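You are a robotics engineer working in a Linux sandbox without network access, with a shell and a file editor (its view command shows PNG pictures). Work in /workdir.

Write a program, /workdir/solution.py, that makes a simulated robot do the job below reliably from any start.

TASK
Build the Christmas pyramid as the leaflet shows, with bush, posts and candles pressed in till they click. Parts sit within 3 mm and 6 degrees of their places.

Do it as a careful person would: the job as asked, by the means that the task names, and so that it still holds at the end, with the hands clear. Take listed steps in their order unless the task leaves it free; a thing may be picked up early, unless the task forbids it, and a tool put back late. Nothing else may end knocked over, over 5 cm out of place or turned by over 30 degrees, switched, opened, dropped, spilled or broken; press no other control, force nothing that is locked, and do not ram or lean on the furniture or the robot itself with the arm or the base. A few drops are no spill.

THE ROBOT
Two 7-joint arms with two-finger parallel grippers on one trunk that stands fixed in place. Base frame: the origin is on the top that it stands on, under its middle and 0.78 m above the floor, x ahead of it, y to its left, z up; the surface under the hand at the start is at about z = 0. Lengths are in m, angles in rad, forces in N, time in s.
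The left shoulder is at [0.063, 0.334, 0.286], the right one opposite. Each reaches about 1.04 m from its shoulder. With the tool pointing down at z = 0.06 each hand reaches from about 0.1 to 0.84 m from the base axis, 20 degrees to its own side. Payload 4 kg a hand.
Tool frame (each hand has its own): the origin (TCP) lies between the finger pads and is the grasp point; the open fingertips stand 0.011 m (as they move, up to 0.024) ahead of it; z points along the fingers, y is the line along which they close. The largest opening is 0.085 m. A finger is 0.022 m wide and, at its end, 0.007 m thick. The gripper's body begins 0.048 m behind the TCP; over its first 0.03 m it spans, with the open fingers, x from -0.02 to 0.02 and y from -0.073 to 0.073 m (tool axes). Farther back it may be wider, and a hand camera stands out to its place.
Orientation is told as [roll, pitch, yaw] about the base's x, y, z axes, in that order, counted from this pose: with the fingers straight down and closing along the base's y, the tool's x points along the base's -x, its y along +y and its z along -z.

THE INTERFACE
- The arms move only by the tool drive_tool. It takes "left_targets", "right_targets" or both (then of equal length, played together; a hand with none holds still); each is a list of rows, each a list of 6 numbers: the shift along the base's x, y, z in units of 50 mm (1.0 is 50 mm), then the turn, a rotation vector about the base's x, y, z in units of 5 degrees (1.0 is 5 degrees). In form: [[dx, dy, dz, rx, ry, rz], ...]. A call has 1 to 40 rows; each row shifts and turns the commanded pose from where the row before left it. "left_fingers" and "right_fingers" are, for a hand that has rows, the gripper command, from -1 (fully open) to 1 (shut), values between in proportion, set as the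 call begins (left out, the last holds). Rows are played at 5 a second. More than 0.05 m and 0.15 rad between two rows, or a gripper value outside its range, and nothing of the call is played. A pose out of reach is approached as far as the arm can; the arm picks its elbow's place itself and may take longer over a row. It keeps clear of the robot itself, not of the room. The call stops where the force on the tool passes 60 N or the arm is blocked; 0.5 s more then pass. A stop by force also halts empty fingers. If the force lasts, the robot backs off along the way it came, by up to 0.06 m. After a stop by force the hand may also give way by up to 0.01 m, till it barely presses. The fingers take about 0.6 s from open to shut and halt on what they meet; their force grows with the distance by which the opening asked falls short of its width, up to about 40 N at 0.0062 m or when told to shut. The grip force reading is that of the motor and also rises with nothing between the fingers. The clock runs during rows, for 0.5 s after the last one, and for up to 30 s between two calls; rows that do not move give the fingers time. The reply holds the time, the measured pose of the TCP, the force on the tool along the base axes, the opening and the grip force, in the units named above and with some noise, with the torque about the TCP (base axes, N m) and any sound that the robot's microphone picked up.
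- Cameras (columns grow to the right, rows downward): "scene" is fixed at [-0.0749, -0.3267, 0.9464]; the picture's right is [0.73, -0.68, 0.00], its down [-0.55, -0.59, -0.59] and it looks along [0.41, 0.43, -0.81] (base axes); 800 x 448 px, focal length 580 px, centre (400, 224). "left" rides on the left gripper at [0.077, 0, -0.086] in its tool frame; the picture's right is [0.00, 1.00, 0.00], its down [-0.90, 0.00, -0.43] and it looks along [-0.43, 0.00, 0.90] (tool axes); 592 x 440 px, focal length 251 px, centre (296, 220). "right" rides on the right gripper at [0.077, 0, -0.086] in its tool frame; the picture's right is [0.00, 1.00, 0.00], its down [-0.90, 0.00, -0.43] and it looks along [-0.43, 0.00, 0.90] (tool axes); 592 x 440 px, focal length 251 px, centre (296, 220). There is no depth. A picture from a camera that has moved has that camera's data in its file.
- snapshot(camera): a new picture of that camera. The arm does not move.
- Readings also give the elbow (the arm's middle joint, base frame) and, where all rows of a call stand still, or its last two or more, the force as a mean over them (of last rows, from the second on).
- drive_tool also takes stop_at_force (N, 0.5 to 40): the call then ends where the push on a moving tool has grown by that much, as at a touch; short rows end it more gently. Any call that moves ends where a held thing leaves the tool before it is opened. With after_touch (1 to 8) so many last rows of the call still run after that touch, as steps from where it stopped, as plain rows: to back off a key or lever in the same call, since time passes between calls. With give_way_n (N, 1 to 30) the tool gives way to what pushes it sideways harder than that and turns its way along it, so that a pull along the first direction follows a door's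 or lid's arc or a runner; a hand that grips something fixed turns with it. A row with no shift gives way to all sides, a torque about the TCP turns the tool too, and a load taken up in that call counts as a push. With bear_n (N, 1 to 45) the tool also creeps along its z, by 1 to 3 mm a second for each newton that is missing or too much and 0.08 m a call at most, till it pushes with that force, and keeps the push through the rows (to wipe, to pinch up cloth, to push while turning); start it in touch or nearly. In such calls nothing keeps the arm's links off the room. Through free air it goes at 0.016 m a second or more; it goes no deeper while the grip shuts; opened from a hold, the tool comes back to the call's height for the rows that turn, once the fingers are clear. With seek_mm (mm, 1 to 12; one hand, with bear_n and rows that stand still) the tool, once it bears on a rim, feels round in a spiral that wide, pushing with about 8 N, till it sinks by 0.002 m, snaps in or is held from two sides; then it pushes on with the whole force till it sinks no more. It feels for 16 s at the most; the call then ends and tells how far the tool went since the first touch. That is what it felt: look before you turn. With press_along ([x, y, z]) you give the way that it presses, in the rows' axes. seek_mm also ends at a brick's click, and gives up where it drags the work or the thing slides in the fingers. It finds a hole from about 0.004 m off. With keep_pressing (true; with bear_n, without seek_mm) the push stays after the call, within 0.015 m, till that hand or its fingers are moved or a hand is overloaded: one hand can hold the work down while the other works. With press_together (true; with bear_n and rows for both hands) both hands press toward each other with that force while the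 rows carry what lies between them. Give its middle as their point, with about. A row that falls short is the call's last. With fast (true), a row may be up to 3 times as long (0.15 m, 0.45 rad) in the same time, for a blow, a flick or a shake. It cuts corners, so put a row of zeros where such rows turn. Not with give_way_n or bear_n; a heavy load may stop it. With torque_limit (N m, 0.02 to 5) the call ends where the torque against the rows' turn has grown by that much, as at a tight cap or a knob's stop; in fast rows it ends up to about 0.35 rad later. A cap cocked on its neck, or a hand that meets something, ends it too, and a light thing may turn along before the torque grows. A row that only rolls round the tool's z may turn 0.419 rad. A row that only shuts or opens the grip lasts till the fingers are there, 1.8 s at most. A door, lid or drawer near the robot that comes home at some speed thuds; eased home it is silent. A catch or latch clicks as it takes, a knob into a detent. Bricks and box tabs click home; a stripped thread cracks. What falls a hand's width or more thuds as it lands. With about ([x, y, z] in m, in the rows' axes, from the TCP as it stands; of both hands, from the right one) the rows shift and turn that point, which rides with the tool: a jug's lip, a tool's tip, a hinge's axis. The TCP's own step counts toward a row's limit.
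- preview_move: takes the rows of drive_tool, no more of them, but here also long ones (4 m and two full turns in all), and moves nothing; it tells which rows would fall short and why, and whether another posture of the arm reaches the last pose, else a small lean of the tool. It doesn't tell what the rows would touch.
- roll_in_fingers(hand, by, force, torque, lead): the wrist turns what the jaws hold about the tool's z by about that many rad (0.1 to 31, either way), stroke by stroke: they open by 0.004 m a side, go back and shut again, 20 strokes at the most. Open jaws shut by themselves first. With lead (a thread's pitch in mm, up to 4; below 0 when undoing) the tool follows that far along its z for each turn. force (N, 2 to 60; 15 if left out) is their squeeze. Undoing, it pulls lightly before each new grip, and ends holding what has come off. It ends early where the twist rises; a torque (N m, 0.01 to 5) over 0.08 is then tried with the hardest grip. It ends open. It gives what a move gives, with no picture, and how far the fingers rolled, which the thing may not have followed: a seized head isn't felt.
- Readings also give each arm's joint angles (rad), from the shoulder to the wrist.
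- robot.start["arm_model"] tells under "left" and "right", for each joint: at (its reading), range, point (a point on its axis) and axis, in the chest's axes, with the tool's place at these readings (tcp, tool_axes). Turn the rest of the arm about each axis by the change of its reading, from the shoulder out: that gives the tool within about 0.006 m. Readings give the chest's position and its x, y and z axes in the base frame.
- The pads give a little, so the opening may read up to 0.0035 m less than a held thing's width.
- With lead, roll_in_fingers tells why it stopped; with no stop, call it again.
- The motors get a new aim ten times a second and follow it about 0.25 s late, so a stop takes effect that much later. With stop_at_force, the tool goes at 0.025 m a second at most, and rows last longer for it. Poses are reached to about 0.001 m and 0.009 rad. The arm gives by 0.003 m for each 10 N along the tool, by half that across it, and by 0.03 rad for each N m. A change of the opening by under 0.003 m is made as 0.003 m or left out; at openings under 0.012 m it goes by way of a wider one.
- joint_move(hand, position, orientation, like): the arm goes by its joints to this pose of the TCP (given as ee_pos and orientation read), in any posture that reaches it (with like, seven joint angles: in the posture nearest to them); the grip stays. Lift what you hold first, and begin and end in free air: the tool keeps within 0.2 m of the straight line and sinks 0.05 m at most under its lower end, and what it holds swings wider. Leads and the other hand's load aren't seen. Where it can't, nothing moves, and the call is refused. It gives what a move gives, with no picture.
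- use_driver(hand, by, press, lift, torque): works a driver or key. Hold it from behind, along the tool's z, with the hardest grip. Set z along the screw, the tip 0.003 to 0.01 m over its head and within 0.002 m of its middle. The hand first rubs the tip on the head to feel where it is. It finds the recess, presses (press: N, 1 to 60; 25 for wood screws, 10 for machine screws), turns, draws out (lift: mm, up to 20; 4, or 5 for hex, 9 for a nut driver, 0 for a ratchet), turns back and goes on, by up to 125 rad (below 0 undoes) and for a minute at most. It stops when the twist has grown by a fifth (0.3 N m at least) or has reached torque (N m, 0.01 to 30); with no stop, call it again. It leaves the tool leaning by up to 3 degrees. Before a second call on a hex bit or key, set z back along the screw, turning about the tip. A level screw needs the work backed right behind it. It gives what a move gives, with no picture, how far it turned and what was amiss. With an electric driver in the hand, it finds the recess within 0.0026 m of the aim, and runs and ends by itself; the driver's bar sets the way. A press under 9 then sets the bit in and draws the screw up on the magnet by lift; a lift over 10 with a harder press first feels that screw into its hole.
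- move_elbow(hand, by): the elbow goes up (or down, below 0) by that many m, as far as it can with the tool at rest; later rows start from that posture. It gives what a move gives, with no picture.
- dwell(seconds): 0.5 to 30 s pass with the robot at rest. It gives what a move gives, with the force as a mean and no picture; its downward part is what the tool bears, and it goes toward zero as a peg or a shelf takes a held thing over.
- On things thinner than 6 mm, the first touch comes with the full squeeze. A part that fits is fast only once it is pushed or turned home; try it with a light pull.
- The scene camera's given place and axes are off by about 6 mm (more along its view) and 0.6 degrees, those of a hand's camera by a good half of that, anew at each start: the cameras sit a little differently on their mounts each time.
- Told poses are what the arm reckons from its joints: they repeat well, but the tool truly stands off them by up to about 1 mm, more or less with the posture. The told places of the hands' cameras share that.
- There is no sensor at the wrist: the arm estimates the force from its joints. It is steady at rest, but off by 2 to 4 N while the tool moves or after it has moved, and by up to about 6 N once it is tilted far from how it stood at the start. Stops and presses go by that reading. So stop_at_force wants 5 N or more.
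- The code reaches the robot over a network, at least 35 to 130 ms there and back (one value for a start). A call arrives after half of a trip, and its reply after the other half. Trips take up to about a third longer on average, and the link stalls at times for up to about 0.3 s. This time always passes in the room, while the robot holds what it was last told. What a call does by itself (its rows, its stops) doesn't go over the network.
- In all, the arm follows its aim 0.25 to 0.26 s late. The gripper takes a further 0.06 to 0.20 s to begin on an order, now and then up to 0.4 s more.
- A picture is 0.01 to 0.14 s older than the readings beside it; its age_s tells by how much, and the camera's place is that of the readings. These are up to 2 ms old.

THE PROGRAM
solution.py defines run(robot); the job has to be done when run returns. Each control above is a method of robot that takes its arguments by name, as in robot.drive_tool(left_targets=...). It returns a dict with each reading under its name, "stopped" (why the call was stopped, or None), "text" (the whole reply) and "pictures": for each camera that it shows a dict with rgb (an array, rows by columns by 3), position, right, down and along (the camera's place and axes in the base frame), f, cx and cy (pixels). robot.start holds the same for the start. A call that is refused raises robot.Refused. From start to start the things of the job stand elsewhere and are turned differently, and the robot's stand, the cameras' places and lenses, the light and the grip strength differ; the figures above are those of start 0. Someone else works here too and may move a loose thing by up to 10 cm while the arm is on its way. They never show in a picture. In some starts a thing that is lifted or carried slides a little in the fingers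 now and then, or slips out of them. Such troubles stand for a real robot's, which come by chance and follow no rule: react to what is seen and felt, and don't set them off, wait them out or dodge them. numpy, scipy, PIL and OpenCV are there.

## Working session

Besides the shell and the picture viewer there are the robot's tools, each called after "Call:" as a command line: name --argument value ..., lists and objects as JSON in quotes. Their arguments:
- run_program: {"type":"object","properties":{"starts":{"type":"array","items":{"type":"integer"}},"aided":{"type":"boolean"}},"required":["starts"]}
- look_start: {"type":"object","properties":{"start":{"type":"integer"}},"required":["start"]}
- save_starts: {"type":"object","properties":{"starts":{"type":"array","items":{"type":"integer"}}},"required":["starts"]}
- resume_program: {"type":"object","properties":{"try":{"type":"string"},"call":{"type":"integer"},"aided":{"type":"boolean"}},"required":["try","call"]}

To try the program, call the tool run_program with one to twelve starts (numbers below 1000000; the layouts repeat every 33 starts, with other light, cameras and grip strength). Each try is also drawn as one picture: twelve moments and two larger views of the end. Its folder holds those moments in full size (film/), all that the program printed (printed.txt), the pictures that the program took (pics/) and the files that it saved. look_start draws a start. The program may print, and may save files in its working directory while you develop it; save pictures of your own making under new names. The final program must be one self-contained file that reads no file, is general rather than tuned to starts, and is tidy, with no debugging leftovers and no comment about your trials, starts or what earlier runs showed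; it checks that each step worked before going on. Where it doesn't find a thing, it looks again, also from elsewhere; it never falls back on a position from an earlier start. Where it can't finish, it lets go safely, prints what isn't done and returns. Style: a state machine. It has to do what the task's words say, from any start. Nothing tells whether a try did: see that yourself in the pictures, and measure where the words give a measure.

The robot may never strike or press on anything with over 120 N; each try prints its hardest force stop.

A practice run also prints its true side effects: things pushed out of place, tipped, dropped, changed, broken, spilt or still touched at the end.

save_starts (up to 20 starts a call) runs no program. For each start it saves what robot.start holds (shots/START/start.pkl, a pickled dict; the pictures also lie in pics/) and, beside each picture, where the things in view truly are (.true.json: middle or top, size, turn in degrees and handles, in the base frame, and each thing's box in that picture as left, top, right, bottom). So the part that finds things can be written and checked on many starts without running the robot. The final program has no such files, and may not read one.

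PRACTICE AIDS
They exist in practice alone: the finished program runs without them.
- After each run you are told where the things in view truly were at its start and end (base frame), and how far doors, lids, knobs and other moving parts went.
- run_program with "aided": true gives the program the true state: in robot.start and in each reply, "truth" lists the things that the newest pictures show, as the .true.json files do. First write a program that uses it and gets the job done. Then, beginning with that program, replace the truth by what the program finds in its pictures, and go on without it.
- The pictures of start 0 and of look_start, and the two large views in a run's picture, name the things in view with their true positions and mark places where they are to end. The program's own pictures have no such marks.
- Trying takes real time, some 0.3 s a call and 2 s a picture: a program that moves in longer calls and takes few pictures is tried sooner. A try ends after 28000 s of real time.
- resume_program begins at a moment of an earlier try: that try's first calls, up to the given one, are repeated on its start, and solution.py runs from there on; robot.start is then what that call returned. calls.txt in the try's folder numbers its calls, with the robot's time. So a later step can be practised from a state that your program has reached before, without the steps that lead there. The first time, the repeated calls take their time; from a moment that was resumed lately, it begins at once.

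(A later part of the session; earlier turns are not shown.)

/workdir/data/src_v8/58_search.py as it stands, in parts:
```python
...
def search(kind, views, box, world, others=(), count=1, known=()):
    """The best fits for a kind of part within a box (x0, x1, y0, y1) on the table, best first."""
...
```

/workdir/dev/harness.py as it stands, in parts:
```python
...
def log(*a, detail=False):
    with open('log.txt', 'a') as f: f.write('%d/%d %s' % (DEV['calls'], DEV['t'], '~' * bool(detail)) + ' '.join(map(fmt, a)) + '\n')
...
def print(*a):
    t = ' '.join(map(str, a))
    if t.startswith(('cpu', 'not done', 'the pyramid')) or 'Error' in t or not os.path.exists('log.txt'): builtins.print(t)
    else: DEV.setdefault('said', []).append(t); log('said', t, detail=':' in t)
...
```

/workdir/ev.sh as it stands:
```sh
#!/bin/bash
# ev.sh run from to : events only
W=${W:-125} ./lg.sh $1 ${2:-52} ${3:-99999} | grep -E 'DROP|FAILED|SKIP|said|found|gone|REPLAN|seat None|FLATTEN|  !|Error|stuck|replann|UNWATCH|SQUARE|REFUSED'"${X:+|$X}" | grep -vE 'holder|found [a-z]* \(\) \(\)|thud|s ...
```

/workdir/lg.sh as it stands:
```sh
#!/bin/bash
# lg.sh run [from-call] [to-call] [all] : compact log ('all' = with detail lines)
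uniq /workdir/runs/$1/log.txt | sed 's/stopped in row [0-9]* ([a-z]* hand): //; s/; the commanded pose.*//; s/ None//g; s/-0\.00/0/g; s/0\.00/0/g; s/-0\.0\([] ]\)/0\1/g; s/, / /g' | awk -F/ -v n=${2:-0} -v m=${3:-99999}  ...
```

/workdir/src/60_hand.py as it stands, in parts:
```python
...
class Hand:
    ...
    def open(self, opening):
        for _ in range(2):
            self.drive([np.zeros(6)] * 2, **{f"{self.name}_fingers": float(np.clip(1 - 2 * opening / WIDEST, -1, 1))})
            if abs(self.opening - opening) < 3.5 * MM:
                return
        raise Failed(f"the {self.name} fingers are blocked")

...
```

Call:
run_program --starts '[37,45,47,48,50,51,53,54,55,56,58,61]'

```text
start 37: the program ran to its end; ended at 1400 s after 818 calls; force stops 0; side effects: none; picture: runs/025_start37/film.png
truly, at the start (base frame, m): pyramid foot middle [0.36, -0.08, 0.025], turned -90.0 degrees; steel spindle middle [0.47, -0.33, 0.097], turned -90.0 degrees; white turntable middle [0.222, -0.422, 0.023], turned 128.0 degrees; turned spruce middle [0.372, -0.218, 0.038], turned 11.0 degrees; turned spruce middle [0.377, -0.29, 0.038], turned -165.0 degrees; turned spruce middle [0.493, -0.429, 0.038], turned 133.0 degrees; cross beam middle [0.18, -0.086, 0.015], turned 91.0 degrees; red hub middle [0.455, 0.07, 0.027], turned -90.0 degrees; wooden vane middle [0.339, 0.369, 0.007], turned 74.0 degrees; wooden vane middle [0.253, 0.216, 0.022], turned -90.0 degrees; wooden vane middle [0.253, 0.15, 0.022], turned -90.0 degrees; wooden vane middle [0.175, 0.299, 0.012], turned -60.0 degrees; wooden vane middle [0.413, 0.216, 0.022], turned -90.0 degrees; wooden vane middle [0.413, 0.15, 0.022], turned -90.0 degrees; brass bush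 middle [0.259, 0.097, 0.021], turned -136.0 degrees; turned post middle [0.47, -0.21, 0.083], turned -90.0 degrees
truly, at the end (base frame, m): pyramid foot middle [0.361, -0.079, 0.025], turned -90.0 degrees; steel spindle middle [0.361, -0.079, 0.12], turned -16.0 degrees; white turntable middle [0.361, -0.079, 0.071], turned 30.0 degrees; turned spruce middle [0.379, -0.111, 0.092], turned -155.0 degrees; turned spruce middle [0.325, -0.079, 0.092], turned 2.0 degrees; cross beam middle [0.361, -0.08, 0.167], turned 90.0 degrees; red hub middle [0.361, -0.08, 0.202], turned -87.0 degrees; wooden vane middle [0.293, -0.083, 0.2], turned 93.0 degrees; wooden vane middle [0.324, -0.022, 0.201], turned 33.0 degrees; wooden vane middle [0.329, -0.14, 0.2], turned 153.0 degrees; wooden vane middle [0.428, -0.076, 0.202], turned -87.0 degrees; wooden vane middle [0.392, -0.019, 0.201], turned -27.0 degrees; wooden vane middle [0.397, -0.137, 0.201], turned -147.0 degrees; turned post middle [0.361, -0.011, 0.103], turned -28.0 degrees; turned post middle [0.361, -0.147, 0.103], turned -2.0 degrees; pyramid candle middle [0.43, -0.025, 0.065], turned -118.0 degrees
the pyramid is built
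cpu 162 real 2118

start 45: the program ran to its end; ended at 1300 s after 806 calls; force stops 0; side effects: none; picture: runs/025_start45/film.png
truly, at the start (base frame, m): pyramid foot middle [0.36, -0.08, 0.025], turned -90.0 degrees; steel spindle middle [0.47, -0.33, 0.097], turned -90.0 degrees; white turntable middle [0.226, -0.413, 0.023], turned -100.0 degrees; turned spruce middle [0.402, -0.232, 0.038], turned -90.0 degrees; turned spruce middle [0.402, -0.284, 0.038], turned -90.0 degrees; turned spruce middle [0.429, -0.45, 0.038], turned -75.0 degrees; cross beam middle [0.156, -0.021, 0.015], turned -47.0 degrees; red hub middle [0.455, 0.07, 0.027], turned -90.0 degrees; wooden vane middle [0.236, 0.354, 0.007], turned 90.0 degrees; wooden vane middle [0.253, 0.216, 0.022], turned -90.0 degrees; wooden vane middle [0.253, 0.15, 0.022], turned -90.0 degrees; wooden vane middle [0.394, 0.309, 0.016], turned 113.0 degrees; wooden vane middle [0.413, 0.216, 0.022], turned -90.0 degrees; wooden vane middle [0.413, 0.15, 0.022], turned -90.0 degrees; brass bush middle [0.328, 0.061, 0.021], turned 121.0 degrees; turned post middle [0.47, -0.21, 0.083], turned -90.0 degrees
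truly, at the end (base frame, m): pyramid foot middle [0.36, -0.08, 0.025], turned -90.0 degrees; steel spindle middle [0.36, -0.08, 0.12], turned -76.0 degrees; white turntable middle [0.361, -0.079, 0.071], turned 29.0 degrees; turned spruce middle [0.325, -0.079, 0.092], turned -60.0 degrees; turned spruce middle [0.379, -0.111, 0.092], turned -76.0 degrees; cross beam middle [0.36, -0.08, 0.167], turned -90.0 degrees; red hub middle [0.36, -0.079, 0.202], turned -92.0 degrees; wooden vane middle [0.392, -0.139, 0.202], turned -152.0 degrees; wooden vane middle [0.328, -0.019, 0.2], turned 28.0 degrees; wooden vane middle [0.324, -0.137, 0.201], turned 148.0 degrees; wooden vane middle [0.396, -0.021, 0.201], turned -32.0 degrees; wooden vane middle [0.428, -0.082, 0.202], turned -92.0 degrees; wooden vane middle [0.292, -0.077, 0.2], turned 88.0 degrees; turned post middle [0.36, -0.012, 0.103], turned -108.0 degrees; turned post middle [0.36, -0.148, 0.103], turned 2.0 degrees; pyramid candle middle [0.43, -0.025, 0.065], turned -60.0 degrees
the pyramid is built
cpu 153 real 1957

start 47: the program ran to its end; ended at 1228 s after 757 calls; force stops 0; side effects: none; picture: runs/025_start47/film.png
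truly, at the start (base frame, m): pyramid foot middle [0.36, 0.12, 0.025], turned -90.0 degrees; steel spindle middle [0.47, -0.13, 0.097], turned -90.0 degrees; white turntable middle [0.442, -0.223, 0.023], turned -90.0 degrees; turned spruce middle [0.382, -0.019, 0.038], turned -105.0 degrees; turned spruce middle [0.374, -0.074, 0.038], turned 140.0 degrees; turned spruce middle [0.269, -0.11, 0.038], turned -79.0 degrees; cross beam middle [0.166, 0.175, 0.015], turned 97.0 degrees; red hub middle [0.391, 0.275, 0.027], turned -95.0 degrees; wooden vane middle [0.185, 0.506, 0.015], turned -178.0 degrees; wooden vane middle [0.253, 0.416, 0.022], turned -90.0 degrees; wooden vane middle [0.253, 0.35, 0.022], turned -90.0 degrees; wooden vane middle [0.334, 0.561, 0.01], turned 134.0 degrees; wooden vane middle [0.413, 0.416, 0.022], turned -90.0 degrees; wooden vane middle [0.413, 0.35, 0.022], turned -90.0 degrees; brass bush middle [0.27, 0.275, 0.021], turned -90.0 degrees; turned post middle [0.47, -0.01, 0.083], turned -90.0 degrees
truly, at the end (base frame, m): pyramid foot middle [0.36, 0.12, 0.025], turned -90.0 degrees; steel spindle middle [0.36, 0.12, 0.12], turned -29.0 degrees; white turntable middle [0.36, 0.121, 0.071], turned 29.0 degrees; turned spruce middle [0.325, 0.121, 0.092], turned 15.0 degrees; turned spruce middle [0.378, 0.089, 0.092], turned 20.0 degrees; turned spruce middle [0.379, 0.151, 0.092], turned -48.0 degrees; cross beam middle [0.36, 0.12, 0.167], turned -90.0 degrees; red hub middle [0.36, 0.12, 0.202], turned -87.0 degrees; wooden vane middle [0.292, 0.117, 0.201], turned 93.0 degrees; wooden vane middle [0.329, 0.06, 0.201], turned 153.0 degrees; wooden vane middle [0.397, 0.063, 0.201], turned -147.0 degrees; wooden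 vane middle [0.323, 0.178, 0.201], turned 33.0 degrees; wooden vane middle [0.392, 0.181, 0.202], turned -27.0 degrees; wooden vane middle [0.428, 0.123, 0.202], turned -87.0 degrees; turned post middle [0.36, 0.052, 0.103], turned -92.0 degrees; turned post middle [0.36, 0.188, 0.103], turned -66.0 degrees
the pyramid is built
cpu 147 real 1943

start 48: the program ran to its end; ended at 1384 s after 814 calls; force stops 0; side effects: none; picture: runs/025_start48/film.png
truly, at the start (base frame, m): pyramid foot middle [0.36, -0.08, 0.025], turned -90.0 degrees; steel spindle middle [0.47, -0.33, 0.097], turned -90.0 degrees; white turntable middle [0.527, -0.421, 0.02], turned 3.0 degrees; turned spruce middle [0.375, -0.235, 0.038], turned -75.0 degrees; turned spruce middle [0.429, -0.239, 0.038], turned 93.0 degrees; turned spruce middle [0.2, -0.368, 0.038], turned -148.0 degrees; cross beam middle [0.162, -0.13, 0.015], turned -39.0 degrees; red hub middle [0.402, 0.079, 0.027], turned -101.0 degrees; wooden vane middle [0.365, 0.382, 0.007], turned -115.0 degrees; wooden vane middle [0.253, 0.216, 0.022], turned -90.0 degrees; wooden vane middle [0.253, 0.15, 0.022], turned -90.0 degrees; wooden vane middle [0.185, 0.386, 0.007], turned 62.0 degrees; wooden vane middle [0.413, 0.216, 0.022], turned -90.0 degrees; wooden vane middle [0.413, 0.15, 0.022], turned -90.0 degrees; brass bush middle [0.343, 0.098, 0.021], turned 163.0 degrees; turned post middle [0.47, -0.21, 0.083], turned -90.0 degrees
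truly, at the end (base frame, m): pyramid foot middle [0.36, -0.08, 0.025], turned -90.0 degrees; white turntable middle [0.361, -0.079, 0.071], turned 31.0 degrees; turned spruce middle [0.379, -0.11, 0.092], turned -149.0 degrees; turned spruce middle [0.325, -0.08, 0.092], turned 100.0 degrees; cross beam middle [0.361, -0.08, 0.167], turned -90.0 degrees; red hub middle [0.361, -0.079, 0.202], turned -89.0 degrees; wooden vane middle [0.328, -0.139, 0.202], turned 151.0 degrees; wooden vane middle [0.396, -0.137, 0.201], turned -149.0 degrees; wooden vane middle [0.429, -0.078, 0.2], turned -89.0 degrees; wooden vane middle [0.15, 0.372, 0.01], turned -133.0 degrees; wooden vane middle [0.393, -0.02, 0.2], turned -29.0 degrees; wooden vane middle [0.326, -0.021, 0.202], turned 31.0 degrees; turned post middle [0.36, -0.148, 0.103], turned -100.0 degrees; turned post middle [0.36, -0.012, 0.103], turned -89.0 degrees; pyramid candle middle [0.43, -0.025, 0.065], turned -82.0 degrees; pyramid candle middle [0.291, -0.134, 0.065], turned 9.0 degrees
not done: vane
cpu 174 real 2085

start 50: the program ran to its end; ended at 1221 s after 795 calls; force stops 0; side effects: none; picture: runs/025_start50/film.png
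truly, at the start (base frame, m): pyramid foot middle [0.36, -0.08, 0.025], turned -90.0 degrees; steel spindle middle [0.47, -0.33, 0.097], turned -90.0 degrees; white turntable middle [0.477, -0.423, 0.023], turned -88.0 degrees; turned spruce middle [0.402, -0.232, 0.038], turned -90.0 degrees; turned spruce middle [0.402, -0.284, 0.038], turned -90.0 degrees; turned spruce middle [0.218, -0.416, 0.038], turned 79.0 degrees; cross beam middle [0.163, -0.055, 0.015], turned -66.0 degrees; red hub middle [0.455, 0.07, 0.027], turned -90.0 degrees; wooden vane middle [0.429, 0.384, 0.007], turned 9.0 degrees; wooden vane middle [0.253, 0.216, 0.022], turned -90.0 degrees; wooden vane middle [0.253, 0.15, 0.022], turned -90.0 degrees; wooden vane middle [0.413, 0.282, 0.022], turned -90.0 degrees; wooden vane middle [0.413, 0.216, 0.022], turned -90.0 degrees; wooden vane middle [0.413, 0.15, 0.022], turned -90.0 degrees; brass bush middle [0.257, 0.101, 0.021], turned -169.0 degrees; turned post middle [0.47, -0.21, 0.083], turned -90.0 degrees
truly, at the end (base frame, m): pyramid foot middle [0.36, -0.08, 0.025], turned -90.0 degrees; steel spindle middle [0.36, -0.08, 0.12], turned -81.0 degrees; white turntable middle [0.361, -0.079, 0.071], turned 29.0 degrees; turned spruce middle [0.325, -0.079, 0.092], turned -93.0 degrees; turned spruce middle [0.378, -0.111, 0.092], turned -73.0 degrees; cross beam middle [0.36, -0.08, 0.167], turned 90.0 degrees; red hub middle [0.36, -0.08, 0.202], turned -89.0 degrees; wooden vane middle [0.292, -0.081, 0.2], turned 91.0 degrees; wooden vane middle [0.325, -0.021, 0.201], turned 31.0 degrees; wooden vane middle [0.396, -0.138, 0.202], turned -149.0 degrees; wooden vane middle [0.428, -0.078, 0.202], turned -89.0 degrees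; wooden vane middle [0.393, -0.02, 0.202], turned -29.0 degrees; wooden vane middle [0.327, -0.139, 0.201], turned 151.0 degrees; turned post middle [0.36, -0.012, 0.103], turned -49.0 degrees; turned post middle [0.361, -0.148, 0.103], turned -81.0 degrees; pyramid candle middle [0.43, -0.134, 0.065], turned -101.0 degrees
the pyramid is built
cpu 133 real 1893

start 51: the program ran to its end; ended at 1408 s after 894 calls; force stops 0; side effects: none; picture: runs/025_start51/film.png
truly, at the start (base frame, m): pyramid foot middle [0.36, -0.08, 0.025], turned -90.0 degrees; steel spindle middle [0.47, -0.33, 0.097], turned -90.0 degrees; white turntable middle [0.519, -0.425, 0.021], turned 16.0 degrees; turned spruce middle [0.402, -0.232, 0.038], turned -90.0 degrees; turned spruce middle [0.402, -0.284, 0.038], turned -90.0 degrees; turned spruce middle [0.237, -0.357, 0.038], turned 124.0 degrees; cross beam middle [0.15, -0.048, 0.013], turned -80.0 degrees; red hub middle [0.455, 0.07, 0.027], turned -90.0 degrees; wooden vane middle [0.284, 0.364, 0.007], turned -127.0 degrees; wooden vane middle [0.253, 0.216, 0.022], turned -90.0 degrees; wooden vane middle [0.135, 0.221, 0.008], turned -9.0 degrees; wooden vane middle [0.436, 0.396, 0.007], turned 18.0 degrees; wooden vane middle [0.413, 0.216, 0.022], turned -90.0 degrees; wooden vane middle [0.413, 0.15, 0.022], turned -90.0 degrees; brass bush middle [0.265, 0.109, 0.021], turned 10.0 degrees; turned post middle [0.47, -0.21, 0.083], turned -90.0 degrees
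truly, at the end (base frame, m): pyramid foot middle [0.36, -0.08, 0.025], turned -90.0 degrees; steel spindle middle [0.36, -0.08, 0.12], turned -74.0 degrees; white turntable middle [0.36, -0.08, 0.071], turned 30.0 degrees; turned spruce middle [0.325, -0.08, 0.092], turned -60.0 degrees; turned spruce middle [0.378, -0.111, 0.092], turned -72.0 degrees; turned spruce middle [0.378, -0.048, 0.092], turned -172.0 degrees; cross beam middle [0.36, -0.08, 0.167], turned 90.0 degrees; red hub middle [0.36, -0.08, 0.202], turned -91.0 degrees; wooden vane middle [0.393, -0.139, 0.202], turned -151.0 degrees; wooden vane middle [0.328, -0.02, 0.201], turned 28.0 degrees; wooden vane middle [0.292, -0.078, 0.2], turned 89.0 degrees; wooden vane middle [0.428, -0.081, 0.202], turned -91.0 degrees; wooden vane middle [0.396, -0.022, 0.202], turned -31.0 degrees; wooden vane middle [0.325, -0.138, 0.201], turned 149.0 degrees; turned post middle [0.36, -0.012, 0.103], turned -35.0 degrees; turned post middle [0.361, -0.148, 0.103], turned -58.0 degrees
the pyramid is built
cpu 156 real 2096

start 53: the program ran to its end; ended at 655 s after 371 calls; force stops 0; side effects: none; picture: runs/025_start53/film.png
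truly, at the start (base frame, m): pyramid foot middle [0.36, 0.12, 0.025], turned -90.0 degrees; steel spindle middle [0.47, -0.13, 0.097], turned -90.0 degrees; white turntable middle [0.442, -0.223, 0.023], turned -90.0 degrees; turned spruce middle [0.377, -0.028, 0.038], turned -99.0 degrees; turned spruce middle [0.421, -0.051, 0.038], turned 2.0 degrees; turned spruce middle [0.281, -0.184, 0.038], turned -8.0 degrees; cross beam middle [0.104, 0.237, 0.011], turned 9.0 degrees; red hub middle [0.455, 0.27, 0.027], turned -90.0 degrees; wooden vane middle [0.253, 0.482, 0.022], turned -90.0 degrees; wooden vane middle [0.253, 0.416, 0.022], turned -90.0 degrees; wooden vane middle [0.253, 0.35, 0.022], turned -90.0 degrees; wooden vane middle [0.207, 0.587, 0.007], turned 56.0 degrees; wooden vane middle [0.413, 0.416, 0.022], turned -90.0 degrees; wooden vane middle [0.413, 0.35, 0.022], turned -90.0 degrees; brass bush middle [0.355, 0.294, 0.021], turned -50.0 degrees; turned post middle [0.47, -0.01, 0.083], turned -90.0 degrees
truly, at the end (base frame, m): pyramid foot middle [0.36, 0.12, 0.025], turned -90.0 degrees; steel spindle middle [0.36, 0.12, 0.12], turned -24.0 degrees; white turntable middle [0.36, 0.121, 0.071], turned 31.0 degrees; turned spruce middle [0.377, 0.152, 0.092], turned 98.0 degrees; turned spruce middle [0.378, 0.09, 0.092], turned 64.0 degrees; turned spruce middle [0.324, 0.12, 0.092], turned -39.0 degrees; cross beam middle [0.104, 0.237, 0.011], turned 9.0 degrees; red hub middle [0.455, 0.27, 0.027], turned -90.0 degrees; wooden vane middle [0.253, 0.482, 0.022], turned -90.0 degrees; wooden vane middle [0.253, 0.416, 0.022], turned -90.0 degrees; wooden vane middle [0.253, 0.35, 0.022], turned -90.0 degrees; wooden vane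 middle [0.207, 0.587, 0.007], turned 56.0 degrees; wooden vane middle [0.413, 0.416, 0.022], turned -90.0 degrees; wooden vane middle [0.413, 0.35, 0.022], turned -90.0 degrees; turned post middle [0.36, 0.188, 0.103], turned -102.0 degrees; turned post middle [0.36, 0.052, 0.103], turned -57.0 degrees
not done: beam, candle, candle, candle, candle, hub, vane, vane, vane, vane, vane, vane
cpu 103 real 1164

start 54: the program ran to its end; ended at 1234 s after 798 calls; force stops 0; side effects: none; picture: runs/025_start54/film.png
truly, at the start (base frame, m): pyramid foot middle [0.36, -0.08, 0.025], turned -90.0 degrees; steel spindle middle [0.47, -0.33, 0.097], turned -90.0 degrees; white turntable middle [0.442, -0.423, 0.023], turned -90.0 degrees; turned spruce middle [0.402, -0.232, 0.038], turned -90.0 degrees; turned spruce middle [0.421, -0.288, 0.038], turned 78.0 degrees; turned spruce middle [0.267, -0.491, 0.029], turned -125.0 degrees; cross beam middle [0.165, -0.165, 0.015], turned 50.0 degrees; red hub middle [0.455, 0.07, 0.027], turned -90.0 degrees; wooden vane middle [0.253, 0.282, 0.022], turned -90.0 degrees; wooden vane middle [0.253, 0.216, 0.022], turned -90.0 degrees; wooden vane middle [0.253, 0.15, 0.022], turned -90.0 degrees; wooden vane middle [0.257, 0.373, 0.007], turned -97.0 degrees; wooden vane middle [0.477, 0.371, 0.007], turned -77.0 degrees; wooden vane middle [0.413, 0.15, 0.022], turned -90.0 degrees; brass bush middle [0.255, 0.093, 0.021], turned 88.0 degrees; turned post middle [0.47, -0.21, 0.083], turned -90.0 degrees
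truly, at the end (base frame, m): pyramid foot middle [0.361, -0.08, 0.025], turned -90.0 degrees; white turntable middle [0.361, -0.079, 0.071], turned -89.0 degrees; turned spruce middle [0.379, -0.11, 0.092], turned -54.0 degrees; turned spruce middle [0.379, -0.048, 0.092], turned -146.0 degrees; turned spruce middle [0.325, -0.08, 0.092], turned -45.0 degrees; cross beam middle [0.361, -0.079, 0.167], turned -90.0 degrees; red hub middle [0.361, -0.08, 0.202], turned -91.0 degrees; wooden vane middle [0.293, -0.079, 0.202], turned 89.0 degrees; wooden vane middle [0.327, -0.02, 0.201], turned 29.0 degrees; wooden vane middle [0.394, -0.139, 0.201], turned -151.0 degrees; wooden vane middle [0.326, -0.138, 0.202], turned 149.0 degrees; wooden vane middle [0.395, -0.021, 0.201], turned -31.0 degrees; wooden vane middle [0.429, -0.081, 0.201], turned -91.0 degrees; turned post middle [0.361, -0.012, 0.103], turned -84.0 degrees; turned post middle [0.361, -0.148, 0.103], turned -65.0 degrees; pyramid candle middle [0.43, -0.025, 0.065], turned -86.0 degrees
the pyramid is built
cpu 139 real 1960

start 55: the program ran to its end; ended at 1120 s after 754 calls; force stops 0; side effects: none; picture: runs/025_start55/film.png
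truly, at the start (base frame, m): pyramid foot middle [0.36, 0.02, 0.025], turned -90.0 degrees; steel spindle middle [0.47, -0.23, 0.097], turned -90.0 degrees; white turntable middle [0.508, -0.32, 0.023], turned 95.0 degrees; turned spruce middle [0.402, -0.132, 0.038], turned -90.0 degrees; turned spruce middle [0.402, -0.184, 0.038], turned -90.0 degrees; turned spruce middle [0.293, -0.207, 0.038], turned -46.0 degrees; cross beam middle [0.207, -0.097, 0.015], turned -81.0 degrees; red hub middle [0.455, 0.17, 0.027], turned -90.0 degrees; wooden vane middle [0.212, 0.467, 0.011], turned -174.0 degrees; wooden vane middle [0.253, 0.316, 0.022], turned -90.0 degrees; wooden vane middle [0.253, 0.25, 0.022], turned -90.0 degrees; wooden vane middle [0.461, 0.424, 0.011], turned 111.0 degrees; wooden vane middle [0.413, 0.316, 0.022], turned -90.0 degrees; wooden vane middle [0.413, 0.25, 0.022], turned -90.0 degrees; brass bush middle [0.27, 0.175, 0.021], turned -90.0 degrees; turned post middle [0.47, -0.11, 0.083], turned -90.0 degrees
truly, at the end (base frame, m): pyramid foot middle [0.36, 0.02, 0.025], turned -90.0 degrees; white turntable middle [0.361, 0.021, 0.071], turned -91.0 degrees; turned spruce middle [0.325, 0.021, 0.092], turned -93.0 degrees; turned spruce middle [0.378, -0.01, 0.092], turned -135.0 degrees; cross beam middle [0.36, 0.02, 0.167], turned 90.0 degrees; red hub middle [0.36, 0.021, 0.202], turned -88.0 degrees; wooden vane middle [0.396, -0.037, 0.201], turned -148.0 degrees; wooden vane middle [0.428, 0.023, 0.201], turned -88.0 degrees; wooden vane middle [0.292, 0.018, 0.201], turned 92.0 degrees; wooden vane middle [0.324, 0.078, 0.201], turned 32.0 degrees; wooden vane middle [0.328, -0.039, 0.201], turned 152.0 degrees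; wooden vane middle [0.392, 0.081, 0.201], turned -28.0 degrees; turned post middle [0.36, -0.048, 0.103], turned -94.0 degrees; turned post middle [0.36, 0.088, 0.103], turned -77.0 degrees; pyramid candle middle [0.291, 0.075, 0.065], turned -4.0 degrees; pyramid candle middle [0.291, -0.034, 0.065], turned 11.0 degrees
the pyramid is built
cpu 142 real 1784

start 56: the program ran to its end; ended at 1437 s after 863 calls; force stops 0; side effects: none; picture: runs/025_start56/film.png
truly, at the start (base frame, m): pyramid foot middle [0.36, 0.12, 0.025], turned -90.0 degrees; steel spindle middle [0.47, -0.13, 0.097], turned -90.0 degrees; white turntable middle [0.442, -0.223, 0.023], turned -90.0 degrees; turned spruce middle [0.38, -0.022, 0.038], turned 170.0 degrees; turned spruce middle [0.402, -0.084, 0.038], turned -90.0 degrees; turned spruce middle [0.247, -0.119, 0.038], turned -178.0 degrees; cross beam middle [0.162, 0.149, 0.015], turned -96.0 degrees; red hub middle [0.419, 0.279, 0.027], turned 15.0 degrees; wooden vane middle [0.19, 0.565, 0.007], turned 112.0 degrees; wooden vane middle [0.253, 0.416, 0.022], turned -90.0 degrees; wooden vane middle [0.253, 0.35, 0.022], turned -90.0 degrees; wooden vane middle [0.346, 0.543, 0.007], turned 73.0 degrees; wooden vane middle [0.413, 0.416, 0.022], turned -90.0 degrees; wooden vane middle [0.413, 0.35, 0.022], turned -90.0 degrees; brass bush middle [0.325, 0.302, 0.021], turned 103.0 degrees; turned post middle [0.47, -0.01, 0.083], turned -90.0 degrees
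truly, at the end (base frame, m): pyramid foot middle [0.361, 0.119, 0.025], turned -90.0 degrees; steel spindle middle [0.361, 0.119, 0.12], turned -89.0 degrees; white turntable middle [0.361, 0.119, 0.071], turned 31.0 degrees; turned spruce middle [0.379, 0.088, 0.092], turned 95.0 degrees; turned spruce middle [0.325, 0.118, 0.092], turned -134.0 degrees; turned spruce middle [0.378, 0.15, 0.092], turned 32.0 degrees; cross beam middle [0.361, 0.119, 0.167], turned -90.0 degrees; red hub middle [0.361, 0.119, 0.202], turned 31.0 degrees; wooden vane middle [0.395, 0.178, 0.201], turned -29.0 degrees; wooden vane middle [0.429, 0.12, 0.201], turned -89.0 degrees; wooden vane middle [0.293, 0.118, 0.201], turned 91.0 degrees; wooden vane middle [0.328, 0.059, 0.201], turned 151.0 degrees; wooden vane middle [0.326, 0.178, 0.201], turned 31.0 degrees; wooden vane middle [0.396, 0.061, 0.201], turned -149.0 degrees; turned post middle [0.361, 0.051, 0.103], turned -102.0 degrees; turned post middle [0.361, 0.187, 0.103], turned -27.0 degrees
the pyramid is built
cpu 164 real 2138

start 58: the program ran to its end; ended at 1305 s after 834 calls; force stops 0; side effects: none; picture: runs/025_start58/film.png
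truly, at the start (base frame, m): pyramid foot middle [0.36, -0.08, 0.025], turned -90.0 degrees; steel spindle middle [0.47, -0.33, 0.097], turned -90.0 degrees; white turntable middle [0.53, -0.43, 0.02], turned -92.0 degrees; turned spruce middle [0.379, -0.241, 0.038], turned 100.0 degrees; turned spruce middle [0.429, -0.258, 0.038], turned 76.0 degrees; turned spruce middle [0.25, -0.465, 0.038], turned 126.0 degrees; cross beam middle [0.145, -0.034, 0.013], turned 70.0 degrees; red hub middle [0.455, 0.07, 0.027], turned -90.0 degrees; wooden vane middle [0.182, 0.355, 0.011], turned 152.0 degrees; wooden vane middle [0.189, 0.215, 0.018], turned -105.0 degrees; wooden vane middle [0.253, 0.15, 0.022], turned -90.0 degrees; wooden vane middle [0.32, 0.371, 0.008], turned -151.0 degrees; wooden vane middle [0.413, 0.216, 0.022], turned -90.0 degrees; wooden vane middle [0.413, 0.15, 0.022], turned -90.0 degrees; brass bush middle [0.342, 0.07, 0.021], turned -112.0 degrees; turned post middle [0.47, -0.21, 0.083], turned -90.0 degrees
truly, at the end (base frame, m): pyramid foot middle [0.361, -0.079, 0.025], turned -90.0 degrees; white turntable middle [0.361, -0.079, 0.071], turned 31.0 degrees; turned spruce middle [0.379, -0.11, 0.092], turned 12.0 degrees; turned spruce middle [0.325, -0.08, 0.092], turned 76.0 degrees; cross beam middle [0.36, -0.08, 0.167], turned 90.0 degrees; red hub middle [0.361, -0.08, 0.202], turned -89.0 degrees; wooden vane middle [0.326, -0.021, 0.201], turned 31.0 degrees; wooden vane middle [0.429, -0.079, 0.201], turned -89.0 degrees; wooden vane middle [0.396, -0.138, 0.201], turned -149.0 degrees; wooden vane middle [0.293, -0.081, 0.201], turned 91.0 degrees; wooden vane middle [0.328, -0.139, 0.201], turned 151.0 degrees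; wooden vane middle [0.394, -0.02, 0.201], turned -29.0 degrees; turned post middle [0.361, -0.147, 0.103], turned -116.0 degrees; turned post middle [0.361, -0.011, 0.103], turned -46.0 degrees; pyramid candle middle [0.43, -0.134, 0.065], turned -116.0 degrees; pyramid candle middle [0.291, -0.025, 0.065], turned -8.0 degrees
the pyramid is built
cpu 157 real 2015

start 61: the program ran to its end; ended at 1200 s after 753 calls; force stops 0; side effects: none; picture: runs/025_start61/film.png
truly, at the start (base frame, m): pyramid foot middle [0.36, -0.08, 0.025], turned -90.0 degrees; steel spindle middle [0.47, -0.33, 0.097], turned -90.0 degrees; white turntable middle [0.411, -0.418, 0.023], turned -95.0 degrees; turned spruce middle [0.402, -0.232, 0.038], turned -90.0 degrees; turned spruce middle [0.402, -0.284, 0.038], turned -90.0 degrees; turned spruce middle [0.208, -0.366, 0.038], turned 11.0 degrees; cross beam middle [0.088, -0.093, 0.006], turned -88.0 degrees; red hub middle [0.455, 0.07, 0.027], turned -90.0 degrees; wooden vane middle [0.156, 0.309, 0.01], turned 159.0 degrees; wooden vane middle [0.253, 0.216, 0.022], turned -90.0 degrees; wooden vane middle [0.253, 0.15, 0.022], turned -90.0 degrees; wooden vane middle [0.289, 0.373, 0.007], turned 102.0 degrees; wooden vane middle [0.413, 0.216, 0.022], turned -90.0 degrees; wooden vane middle [0.413, 0.15, 0.022], turned -90.0 degrees; brass bush middle [0.317, 0.068, 0.021], turned -124.0 degrees; turned post middle [0.47, -0.21, 0.083], turned -90.0 degrees
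truly, at the end (base frame, m): pyramid foot middle [0.36, -0.08, 0.025], turned -90.0 degrees; white turntable middle [0.361, -0.079, 0.071], turned 27.0 degrees; turned spruce middle [0.325, -0.077, 0.092], turned -62.0 degrees; turned spruce middle [0.377, -0.111, 0.092], turned -76.0 degrees; cross beam middle [0.36, -0.08, 0.167], turned -90.0 degrees; red hub middle [0.361, -0.079, 0.202], turned -91.0 degrees; wooden vane middle [0.429, -0.08, 0.2], turned -91.0 degrees; wooden vane middle [0.328, -0.02, 0.201], turned 29.0 degrees; wooden vane middle [0.326, -0.138, 0.202], turned 149.0 degrees; wooden vane middle [0.293, -0.079, 0.202], turned 89.0 degrees; wooden vane middle [0.395, -0.021, 0.2], turned -31.0 degrees; wooden vane middle [0.394, -0.139, 0.201], turned -151.0 degrees; turned post middle [0.36, -0.012, 0.103], turned -105.0 degrees; turned post middle [0.36, -0.148, 0.103], turned -144.0 degrees; pyramid candle middle [0.291, -0.025, 0.065], turned 55.0 degrees; pyramid candle middle [0.43, -0.025, 0.065], turned -88.0 degrees
the pyramid is built
cpu 135 real 1844
```

```bash
cd /workdir; W=150 X="PLAN vane" ./ev.sh 025_start48 560 | head -50; echo =====; W=150 ./ev.sh 025_start53 | head -30
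```

```text
580/874 PLAN vane right seat 0 cost 0.14 1.45 
609/915 PLAN vane right seat 3 cost 0.85 0.78 
639/966 PLAN vane left seat 5 cost 0.22 1.83 
669/1011 PLAN vane left seat 2 cost 1.00 1.18 
701/1058 PLAN vane left seat 1 cost 1.69 1.69 
733/1106 PLAN vane left seat cost 0.28 0.50 
744/1128 FAILED GRASP the fingers missed the vane
746/1131 PLAN vane left seat cost 0.79 0.67 
751/1145 FAILED APPROACH the vane is not where it was
757/1163 found vane (0.76 0.38) ((227 358 1 -34 9 141))
757/1163 PLAN vane left seat cost 0.58 0.58 
765/1180 FAILED GRASP the fingers missed the vane
767/1183 PLAN vane left seat cost 0.58 0.79 
770/1189 FAILED APPROACH the vane is not where it was
776/1211 found vane (0.79 0.42) ((177 331 19 133 -1 137))
776/1211 said no way to take a vane to its place
=====
142/271 REFUSED it found no way there; nothing moved
265/469 UNWATCHED 0.73
338/561 said no way to take a beam to its place
349/591 FAILED APPROACH the left hand has no clear way
349/591 said no way to take a beam to its place
```

View /workdir/runs/025_start53/film.png

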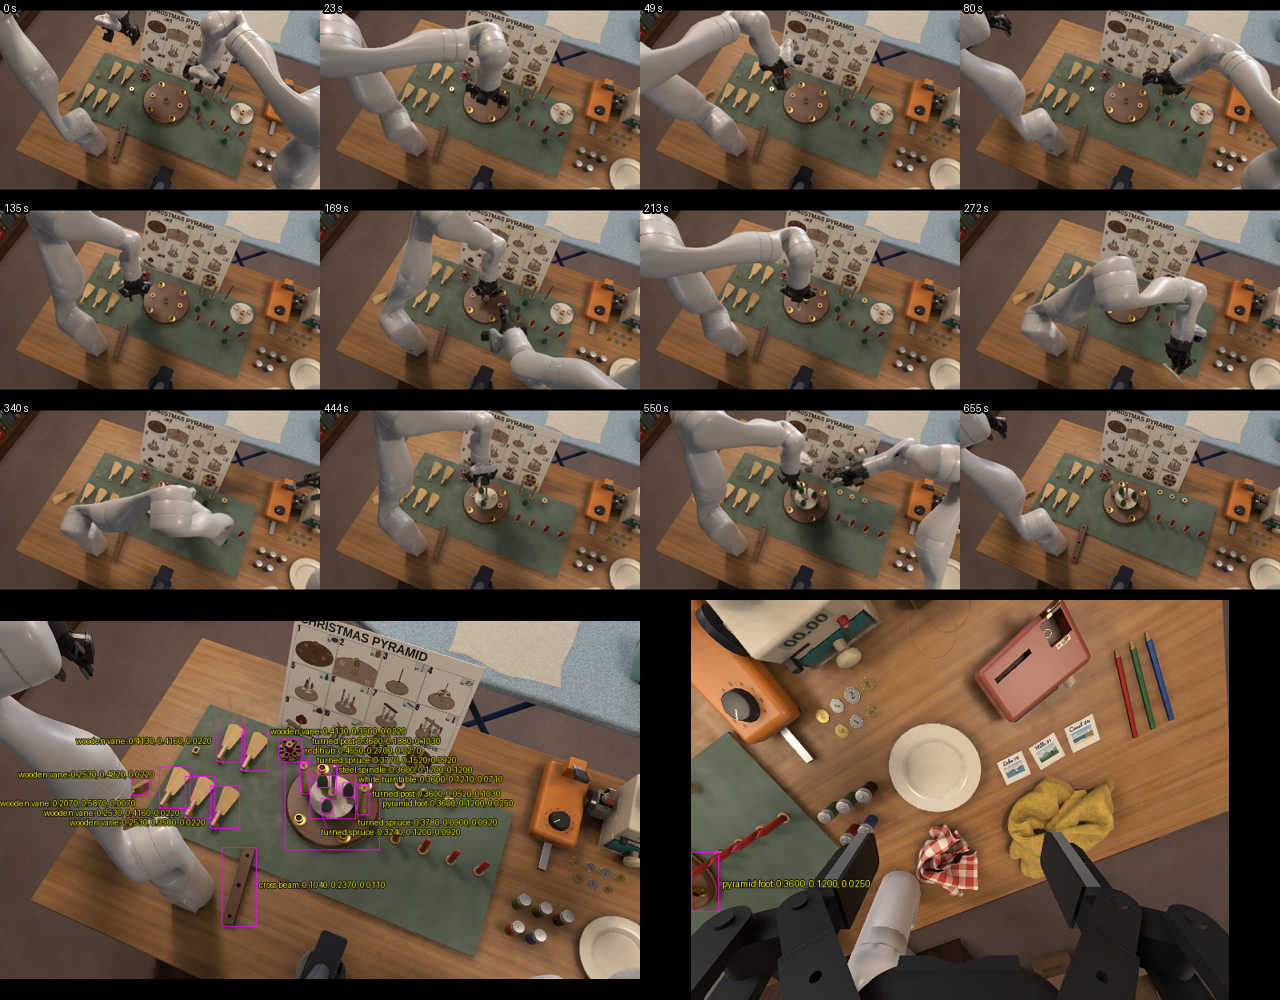

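```bash
cd /workdir && W=190 ./lg.sh 025_start53 336 371 all | grep -vE 'seat\?|sink' | head -30; cat v/t26.py; ls runs/025_start53/ck | sort -n | tail -8
```

```text
338/561 ~register 0.57 339.81 [-0.20 0.76 -0.24 0 -0.01 0.01]
338/561 FITTED post 0  askew 0
338/561 ~-- CHOOSE cpu 96 real 1084
338/561 said no way to take a beam to its place
346/583 ~-- FIND cpu 96 real 1102
346/583 ~foot 0.77 614.50 [359.8 119.1 7.6 0 0 0.2]
346/583 ~turntable 0.77 534.58 [359.9 119.4 55.5 0.3 0.2 -179.2] 
346/583 ~flip? vane 2 -50.32 -26.79
346/583 found vane holder (0.26 0.25) 
346/583 ~cost 5.03 2.72 0.48
346/583 PLAN beam left seat 0 cost 2.72 0.48 grasp (-14 0 26 0 -40 0) take (116 236 32 -7 -36 -167) 42 put (360 105 186 0 -40 90) 42
349/591 ~close 0.72 263.63 moved [0.3 0.2 -1.4 5.7 0.1 0.3] 
349/591 ~said approach: the left hand has no clear way
349/591 FAILED APPROACH the left hand has no clear way
349/591 ~-- RECOVER cpu 98 real 1111
349/591 said no way to take a beam to its place
353/602 ~-- FIND cpu 99 real 1119
353/602 ~foot 0.83 237.76 [359.7 119.4 8.1 0 0 0.2]
353/602 ~turntable 0.84 239.43 [359.5 119.7 56.1 0.4 0.0 -179.2] 
353/602 found vane holder (0.73 0.31) 
353/602 said no way to take a beam to its place
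357/614 ~-- FIND cpu 100 real 1130
357/614 ~foot 0.82 238.66 [359.6 119.4 8.3 0 0 0.2]
357/614 ~turntable 0.84 244.54 [359.3 119.6 56.3 0.2 0.2 -179.1] 
357/614 said no way to take a beam to its place
361/625 ~-- FIND cpu 101 real 1140
361/625 ~foot 0.84 238.03 [359.5 119.5 8.6 0 0 0.2]
361/625 ~turntable 0.83 238.43 [359.3 119.7 56.6 0.3 0.0 -179.1] 
361/625 said no way to take a beam to its place
365/637 ~-- FIND cpu 102 real 1149
exec(open('/workdir/dev/off.py').read())
import collections
def why(job,t):
    w,P=job.world,job.planner; site=P.site_of(t); C=collections.Counter(); ok=[]
    for h in job.hands:
        for g in GRASPS[t.kind]:
            S=Stances(P,h,g,[site])
            for place in likenesses(t.kind,t.place):
                tool=place@g.tool
                if tool[2,2]>=-.35: continue
                if w.height(jaws_shape(half_mm(g.width)),tool)<=1.2*MM: C[h.name,'table']+=1; continue
                if -h.side*tool[1,3]>=.22: C[h.name,'across']+=1; continue
                q,c=h.arm.best(tool)
                if c>=8: C[h.name,'ik']+=1; continue
                st=Stance(c,site,place,tool); sh=hand_shape(half_mm(g.width))
                if not S.room(st,g.width,[0*Z,.012*Z,site.rise*Z,(site.rise+.03)*Z]):
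                    z=w.zone_room(carry(tool,sh.sparse)).min(); r=w.robot_room(sh,tool,h.other.parked_links)
                    C[h.name,'zone' if z<.0015 else 'robot' if r<0 else 'things']+=1; continue
                if not list(S.ways_in(st)): C[h.name,'ways']+=1; continue
                ok.append((h.name[0],*tooleul(g.tool),round(c,1)))
    builtins.print(dict(C),ok)
if __name__=='__main__':
  for a in sys.argv[1:]:
    run,n=a.split(':'); job,st=ck(run,int(n))
    if st.name=='FIND': job.on_find()
    for t in job.world.loose(VANE): builtins.print(run,fmt(eul(t.place))); why(job,t)
338.pkl
346.pkl
349.pkl
353.pkl
357.pkl
361.pkl
365.pkl
369.pkl
```

```bash
cd /workdir && W=200 ./lg.sh 025_start48 733 790 all | grep -vE 'seat\?|sink|flip|foot|hub|turntable' | head -50
```

```text
733/1106 ~register 0.61 277.30 [0.40 0.18 -0.68 0 0 0.01]
733/1106 FITTED vane 1  askew 0
733/1106 ~-- CHOOSE cpu 128 real 1819
733/1106 ~cost 3.61 0.28 0.50
733/1106 ~cost 3.22 1.15 1.16
733/1106 PLAN vane left seat cost 0.28 0.50 grasp (5 -15 31 -53 16 160) take (220 368 35 -19 14 -41) 29 put (453 208 46 -18 13 -120) 29
739/1121 ~close 0.78 317.61 moved [1.08 1.42 -1.74 -0.45 -0.99 -0.28] 
741/1123 ~close 0.73 572.55 moved [1.22 1.74 -2.15 -0.42 -0.64 -0.45] 
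744/1128 ~grasped 8.00 of 13.40 [0.21 -0.02 -0.12 -0.12 0.03 0.06] [1.70 -1.80 2.90]
744/1128 ~said grasp: the fingers missed the vane
744/1128 FAILED GRASP the fingers missed the vane
744/1128 ~-- RECOVER cpu 129 real 1837
746/1131 ~-- CHOOSE cpu 129 real 1840
746/1131 ~cost 4.29 0.79 0.67
746/1131 ~cost 2.51 0.71 1.30
746/1131 PLAN vane left seat cost 0.79 0.67 grasp (8 -15 31 53 -16 -20) take (217 370 32 18 -15 139) 19 put (497 235 45 18 -13 150) 29
749/1143 close 0.31 330.99 moved [-5.3 -7.1 0.1 0.9 -2.5 2.5] 
751/1145 close 0.28 602.25 moved [-0.9 0.2 3.1 3.0 1.1 1.0] 
751/1145 ~said approach: the vane is not where it was
751/1145 FAILED APPROACH the vane is not where it was
751/1145 ~-- RECOVER cpu 130 real 1851
757/1163 ~-- FIND cpu 130 real 1869
757/1163 found vane (0.76 0.38) ((227 358 1 -34 9 141))
757/1163 ~cost 3.99 0.58 0.58
757/1163 ~cost 2.73 0.81 1.43
757/1163 PLAN vane left seat cost 0.58 0.58 grasp (5 -15 31 53 -16 -20) take (216 360 34 17 -15 134) 29 put (500 234 46 18 -13 150) 29
760/1174 ~close 0.67 330.29 moved [0.1 -0.7 0.8 3.4 0.5 0.8] 
762/1176 close 0.40 575.15 moved [-0.2 -1.4 1.1 3.2 0.7 1.0] 
765/1180 ~grasped 0 of 13.40 [0.13 -0.52 -0.77 0.03 0.01 0.11] [1.8 -1.1 3.6]
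765/1180 ~said grasp: the fingers missed the vane
765/1180 FAILED GRASP the fingers missed the vane
765/1180 ~-- RECOVER cpu 135 real 1888
767/1183 ~-- CHOOSE cpu 135 real 1891
767/1183 ~cost 3.38 0.58 0.79
767/1183 ~cost 3.33 0.75 1.38
767/1183 PLAN vane left seat cost 0.58 0.79 grasp (17 -20 27 68 0 0) take (212 375 33 38 10 142) 19 put (484 225 43 36 11 112) 23
770/1189 close 0.02 258.00 moved [0.09 0.49 -0.35 -2.07 0.41 -2.25] 
770/1189 ~said approach: the vane is not where it was
770/1189 FAILED APPROACH the vane is not where it was
770/1189 ~-- RECOVER cpu 136 real 1897
776/1211 ~-- FIND cpu 136 real 1915
776/1211 found vane (0.79 0.42) ((177 331 19 133 -1 137))
776/1211 ~cost 5.70 1.03 1.17
776/1211 ~cost 5.96 1.11 1.35
776/1211 ~cost 6.42 1.03 1.89
776/1211 ~cost 6.82 1.11 2.21
776/1211 ~cost 6.83 1.11 2.22
776/1211 ~cost 6.84 1.11 2.22
776/1211 ~cost 7.14 1.11 2.52
776/1211 ~cost 7.81 1.11 3.20
```

```bash
cd /workdir && python3 - <<'E'
import glob,re
for f in sorted(glob.glob('runs/0[12][0-9]_*/log.txt')):
    if int(f[5:8])<15: continue
    plan=None
    L=open(f).read().split('\n')
    for i,l in enumerate(L):
        if ' PLAN vane' in l: plan=l
        elif ' PLAN ' in l: plan=None
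        m=re.search(r'grasped (\S+) of (\S+)',l)
        if m and plan and (abs(float(m[2])-7.9)>.05 or abs(float(m[1])-7.9)>1.5):
            nxt=[x for x in L[i+1:i+30] if 'FAILED' in x or 'PLAN' in x][:1]
            print(f[5:-8],l.split()[0],m[1],m[2],re.search(r'grasp (\(.*?\))',plan)[1],re.search(r'take (\(.*?\))',plan)[1],(nxt[0][:60] if nxt else ''))
E
```

```text
019_start25 715/1213 27.50 28.00 (39 -10 36 -31 -10 -174) (181 220 41 -2 -8 167) 726/1233 PLAN vane right seat 5 cost 0.68 1.58 grasp (14 0 4
019_start25 771/1326 27.30 28.00 (35 -10 36 30 0 0) (241 142 44 28 3 0) 
020_start1 985/1750 27.70 28.00 (39 -10 36 -31 -10 -174) (221 388 31 1 -22 -133) 995/1765 PLAN vane left seat 1 cost 0.35 1.25 grasp (14 0 41
020_start24 1019/2008 8.00 7.80 (-19 0 -8 180 -55 180) (472 165 45 41 41 94) 
020_start4 1098/2154 14.10 7.90 (29 0 36 0 -40 180) (156 300 32 32 -40 -173) 1098/2154 FAILED GRASP the fingers missed the vane
020_start4 1108/2167 14.40 7.90 (29 0 36 0 -40 180) (157 299 32 32 -40 -173) 1108/2167 FAILED GRASP the fingers missed the vane
020_start9 970/1770 8.20 7.80 (-19 0 -8 180 -55 180) (429 259 44 41 41 134) 989/1817 PLAN vane left seat 4 cost 0.25 1.29 grasp (14 0 41
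022_start34 705/1112 27.20 28.00 (39 -10 36 -31 -10 -174) (221 388 29 2 -21 -133) 715/1127 PLAN vane left seat 4 cost 0.45 1.22 grasp (14 0 41
022_start39 749/1175 25.90 28.00 (22 -7 32 37 -34 -23) (195 385 29 -2 -30 161) 752/1180 FAILED SET_DOWN the vane slipped out
022_start41 674/1022 14.40 13.40 (17 -16 32 -50 0 180) (518 383 34 -24 -4 -33) 685/1042 PLAN vane left seat 4 cost 0.92 1.73 grasp (19 0 41
022_start41 725/1108 27.60 28.00 (35 -10 36 -30 0 180) (418 582 29 4 -9 -49) 738/1130 PLAN vane right seat 1 cost 0.36 1.39 grasp (14 0 4
022_start52 737/1129 14.40 13.40 (17 -16 32 -50 0 180) (502 388 34 -4 -6 102) 747/1147 PLAN vane left seat 1 cost 0.41 1.25 grasp (14 0 41
023_start73 670/1047 14.10 13.40 (17 -16 32 50 0 0) (271 376 35 18 10 132) 680/1061 PLAN vane left seat 2 cost 0.84 1.34 grasp (19 0 41
023_start76 880/1511 27.50 28.00 (35 -10 36 -30 0 180) (407 342 39 1 -9 -164) 891/1531 PLAN vane left seat 4 cost 0.91 1.35 grasp (19 0 41
023_start77 752/1167 12.00 13.40 (17 -16 32 50 0 0) (229 425 35 19 10 118) 762/1181 PLAN vane left seat 5 cost 0.68 1.75 grasp (19 0 41
023_start77 815/1286 12.00 11.40 (17 -21 20 87 0 0) (400 406 28 2 -8 -21) 826/1308 PLAN vane left seat None cost 0.52 0.52 grasp (84 -
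023_start79 810/1314 27.60 28.00 (27 -9 35 32 -21 -13) (190 572 29 -2 -16 167) 815/1326 FAILED SET_DOWN the vane slipped out
023_start82 784/1187 27.50 28.00 (31 -10 36 -31 10 174) (499 531 30 10 5 125) 795/1207 PLAN vane left seat 1 cost 1.76 2.50 grasp (4 0 39 
025_start37 731/1223 11.10 13.40 (28 -13 29 57 24 33) (158 293 33 8 46 29) 742/1239 PLAN vane left seat 1 cost 0.90 1.22 grasp (19 0 41
025_start48 744/1128 8.00 13.40 (5 -15 31 -53 16 160) (220 368 35 -19 14 -41) 744/1128 FAILED GRASP the fingers missed the vane
025_start48 765/1180 0.00 13.40 (5 -15 31 53 -16 -20) (216 360 34 17 -15 134) 765/1180 FAILED GRASP the fingers missed the vane
025_start50 742/1131 27.70 28.00 (35 -10 36 -30 0 180) (426 377 31 3 -10 -88) 752/1144 PLAN vane left seat 4 cost 0.44 1.29 grasp (14 0 41
025_start51 776/1194 28.00 28.00 (35 -10 36 -30 0 180) (434 389 32 3 -10 -78) 786/1206 PLAN vane left seat 1 cost 0.86 1.74 grasp (19 0 41
025_start51 824/1268 12.00 13.20 (12 -20 26 -68 4 169) (132 189 33 -21 7 -110) 835/1284 PLAN vane left seat 4 cost 0.39 1.15 grasp (14 0 41
025_start56 734/1146 10.50 13.40 (14 -17 32 50 0 0) (374 536 34 19 9 158) 736/1149 FAILED GRASP the vane slipped out
025_start56 753/1191 10.50 13.40 (17 -17 32 50 0 0) (371 537 35 18 9 156) 755/1194 FAILED GRASP the vane slipped out
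025_start56 772/1236 0.00 13.40 (17 -17 32 50 0 0) (370 535 35 18 9 155) 772/1236 FAILED GRASP the fingers missed the vane
025_start56 805/1329 14.40 13.40 (17 -17 32 -50 0 180) (369 538 34 -16 -10 -24) 817/1351 PLAN vane left seat 2 cost 0.93 1.15 grasp (19 0 41
025_start58 781/1218 28.50 28.00 (43 -9 35 -32 -21 -167) (185 218 39 0 -21 167) 792/1233 PLAN vane left seat 1 cost 0.35 1.29 grasp (14 0 41
```

```bash
cd /workdir && cat src/58_search.py | sed -n 1,194p | grep -n "^def " ; sed -n '/^def locate(/,/^def /p' src/58_search.py; ls runs/025_start48/ck | sort -n | head -5; cat src/10_geometry.py | sed -n '/^def tool_turn/,/^def /p;/^def rest_turn/,/^def /p'; grep -n "def rest_turn" -A4 src/*.py; grep -n "def laid" -A6 src/*.py
```

```text
9:def laid(shape, rotation, spot):
15:def rest_turn(yaw, roll, pitch):
20:def lies(kind):
32:def sketch(shape, direction):
41:def tile_scores(kind, view, maps, spot):
60:def painted(shape, place, views, others=()):
74:def nearest_views(views, point, count):
78:def filling(shape, view, near):
86:def either_way(kind, fit, views, fit_from):
103:def settled(kind, place, world):
112:def locate(kind, start, views, world, others=()):
133:def locate_in_stand(kind, stand, views, world, others):
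142:def overlap(shape, place, other, where):
150:def search(kind, views, box, world, others=(), count=1, known=()):
180:def find_mat(views, foot):
def locate(kind, start, views, world, others=()):
    """Fits a loose part from a rough pose; it counts as resting on a level top where that fits as well."""
    shape, spread, slacks = kind.shape, [6 * MM] * 3 + [12 * DEG] * 3, (4, 3, 3, 2, 2, 1.5, 1.2, 1, 0.8)
    fit = refine(shape, start, views, spread, others, slacks)
    sunk = -world.height(shape, fit.place)
    if sunk > 1.5 * MM:
        raised = shifted(fit.place, (sunk - 0.5 * MM) * Z)
        fit = refine(shape, raised, views, [3 * MM, 3 * MM, 0.2 * MM] + [3 * DEG] * 3, others, slacks[3:])
    rest = settled(kind, fit.place, world)
    if rest is not None:
        tilt = 0.1 * DEG + 0.01 * lean_of(rest)
        calm = [4 * MM, 4 * MM, 0.7 * MM, tilt, tilt, 6 * DEG]
        resting = refine(shape, rest, views, calm, others, slacks[3:])
        if resting.score > fit.score - 0.02:
            fit, spread = resting, calm
    if kind.flip is not None and fit.score > 0.35 and lean_of(fit.place) > 20 * DEG * (kind is not BUSH):
        fit = either_way(kind, fit, views, lambda place: refine(shape, place, views, spread, others, slacks[4:]))
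    fit.score *= (0.5 + 0.5 * min(1.0, painted(shape, fit.place, views, others) / 0.7)) * min(1.0, fit.count / 50)
    return fit


def locate_in_stand(kind, stand, views, world, others):
index.txt
51.pkl
60.pkl
67.pkl
78.pkl
def tool_turn(yaw=0.0, pitch=0.0, roll=0.0):
    """Tool orientation; a positive pitch lifts the camera's side."""
    return turn(Z * yaw) @ turn(Y * pitch) @ turn(X * roll) @ DOWN

src/58_search.py:15:def rest_turn(yaw, roll, pitch):
src/58_search.py-16-    return turn(Z * yaw) @ turn(Y * pitch * DEG) @ turn(X * roll * DEG)
src/58_search.py-17-
src/58_search.py-18-
src/58_search.py-19-@functools.cache
src/58_search.py:9:def laid(shape, rotation, spot):
src/58_search.py-10-    """The pose of a shape turned this way, with its middle over a spot and its lowest point on it."""
src/58_search.py-11-    height = (shape.skin @ rotation[2]).min()
src/58_search.py-12-    return pose(spot - (rotation @ shape.middle) * (1, 1, 0) - height * Z, rotation)
src/58_search.py-13-
src/58_search.py-14-
src/58_search.py-15-def rest_turn(yaw, roll, pitch):
```

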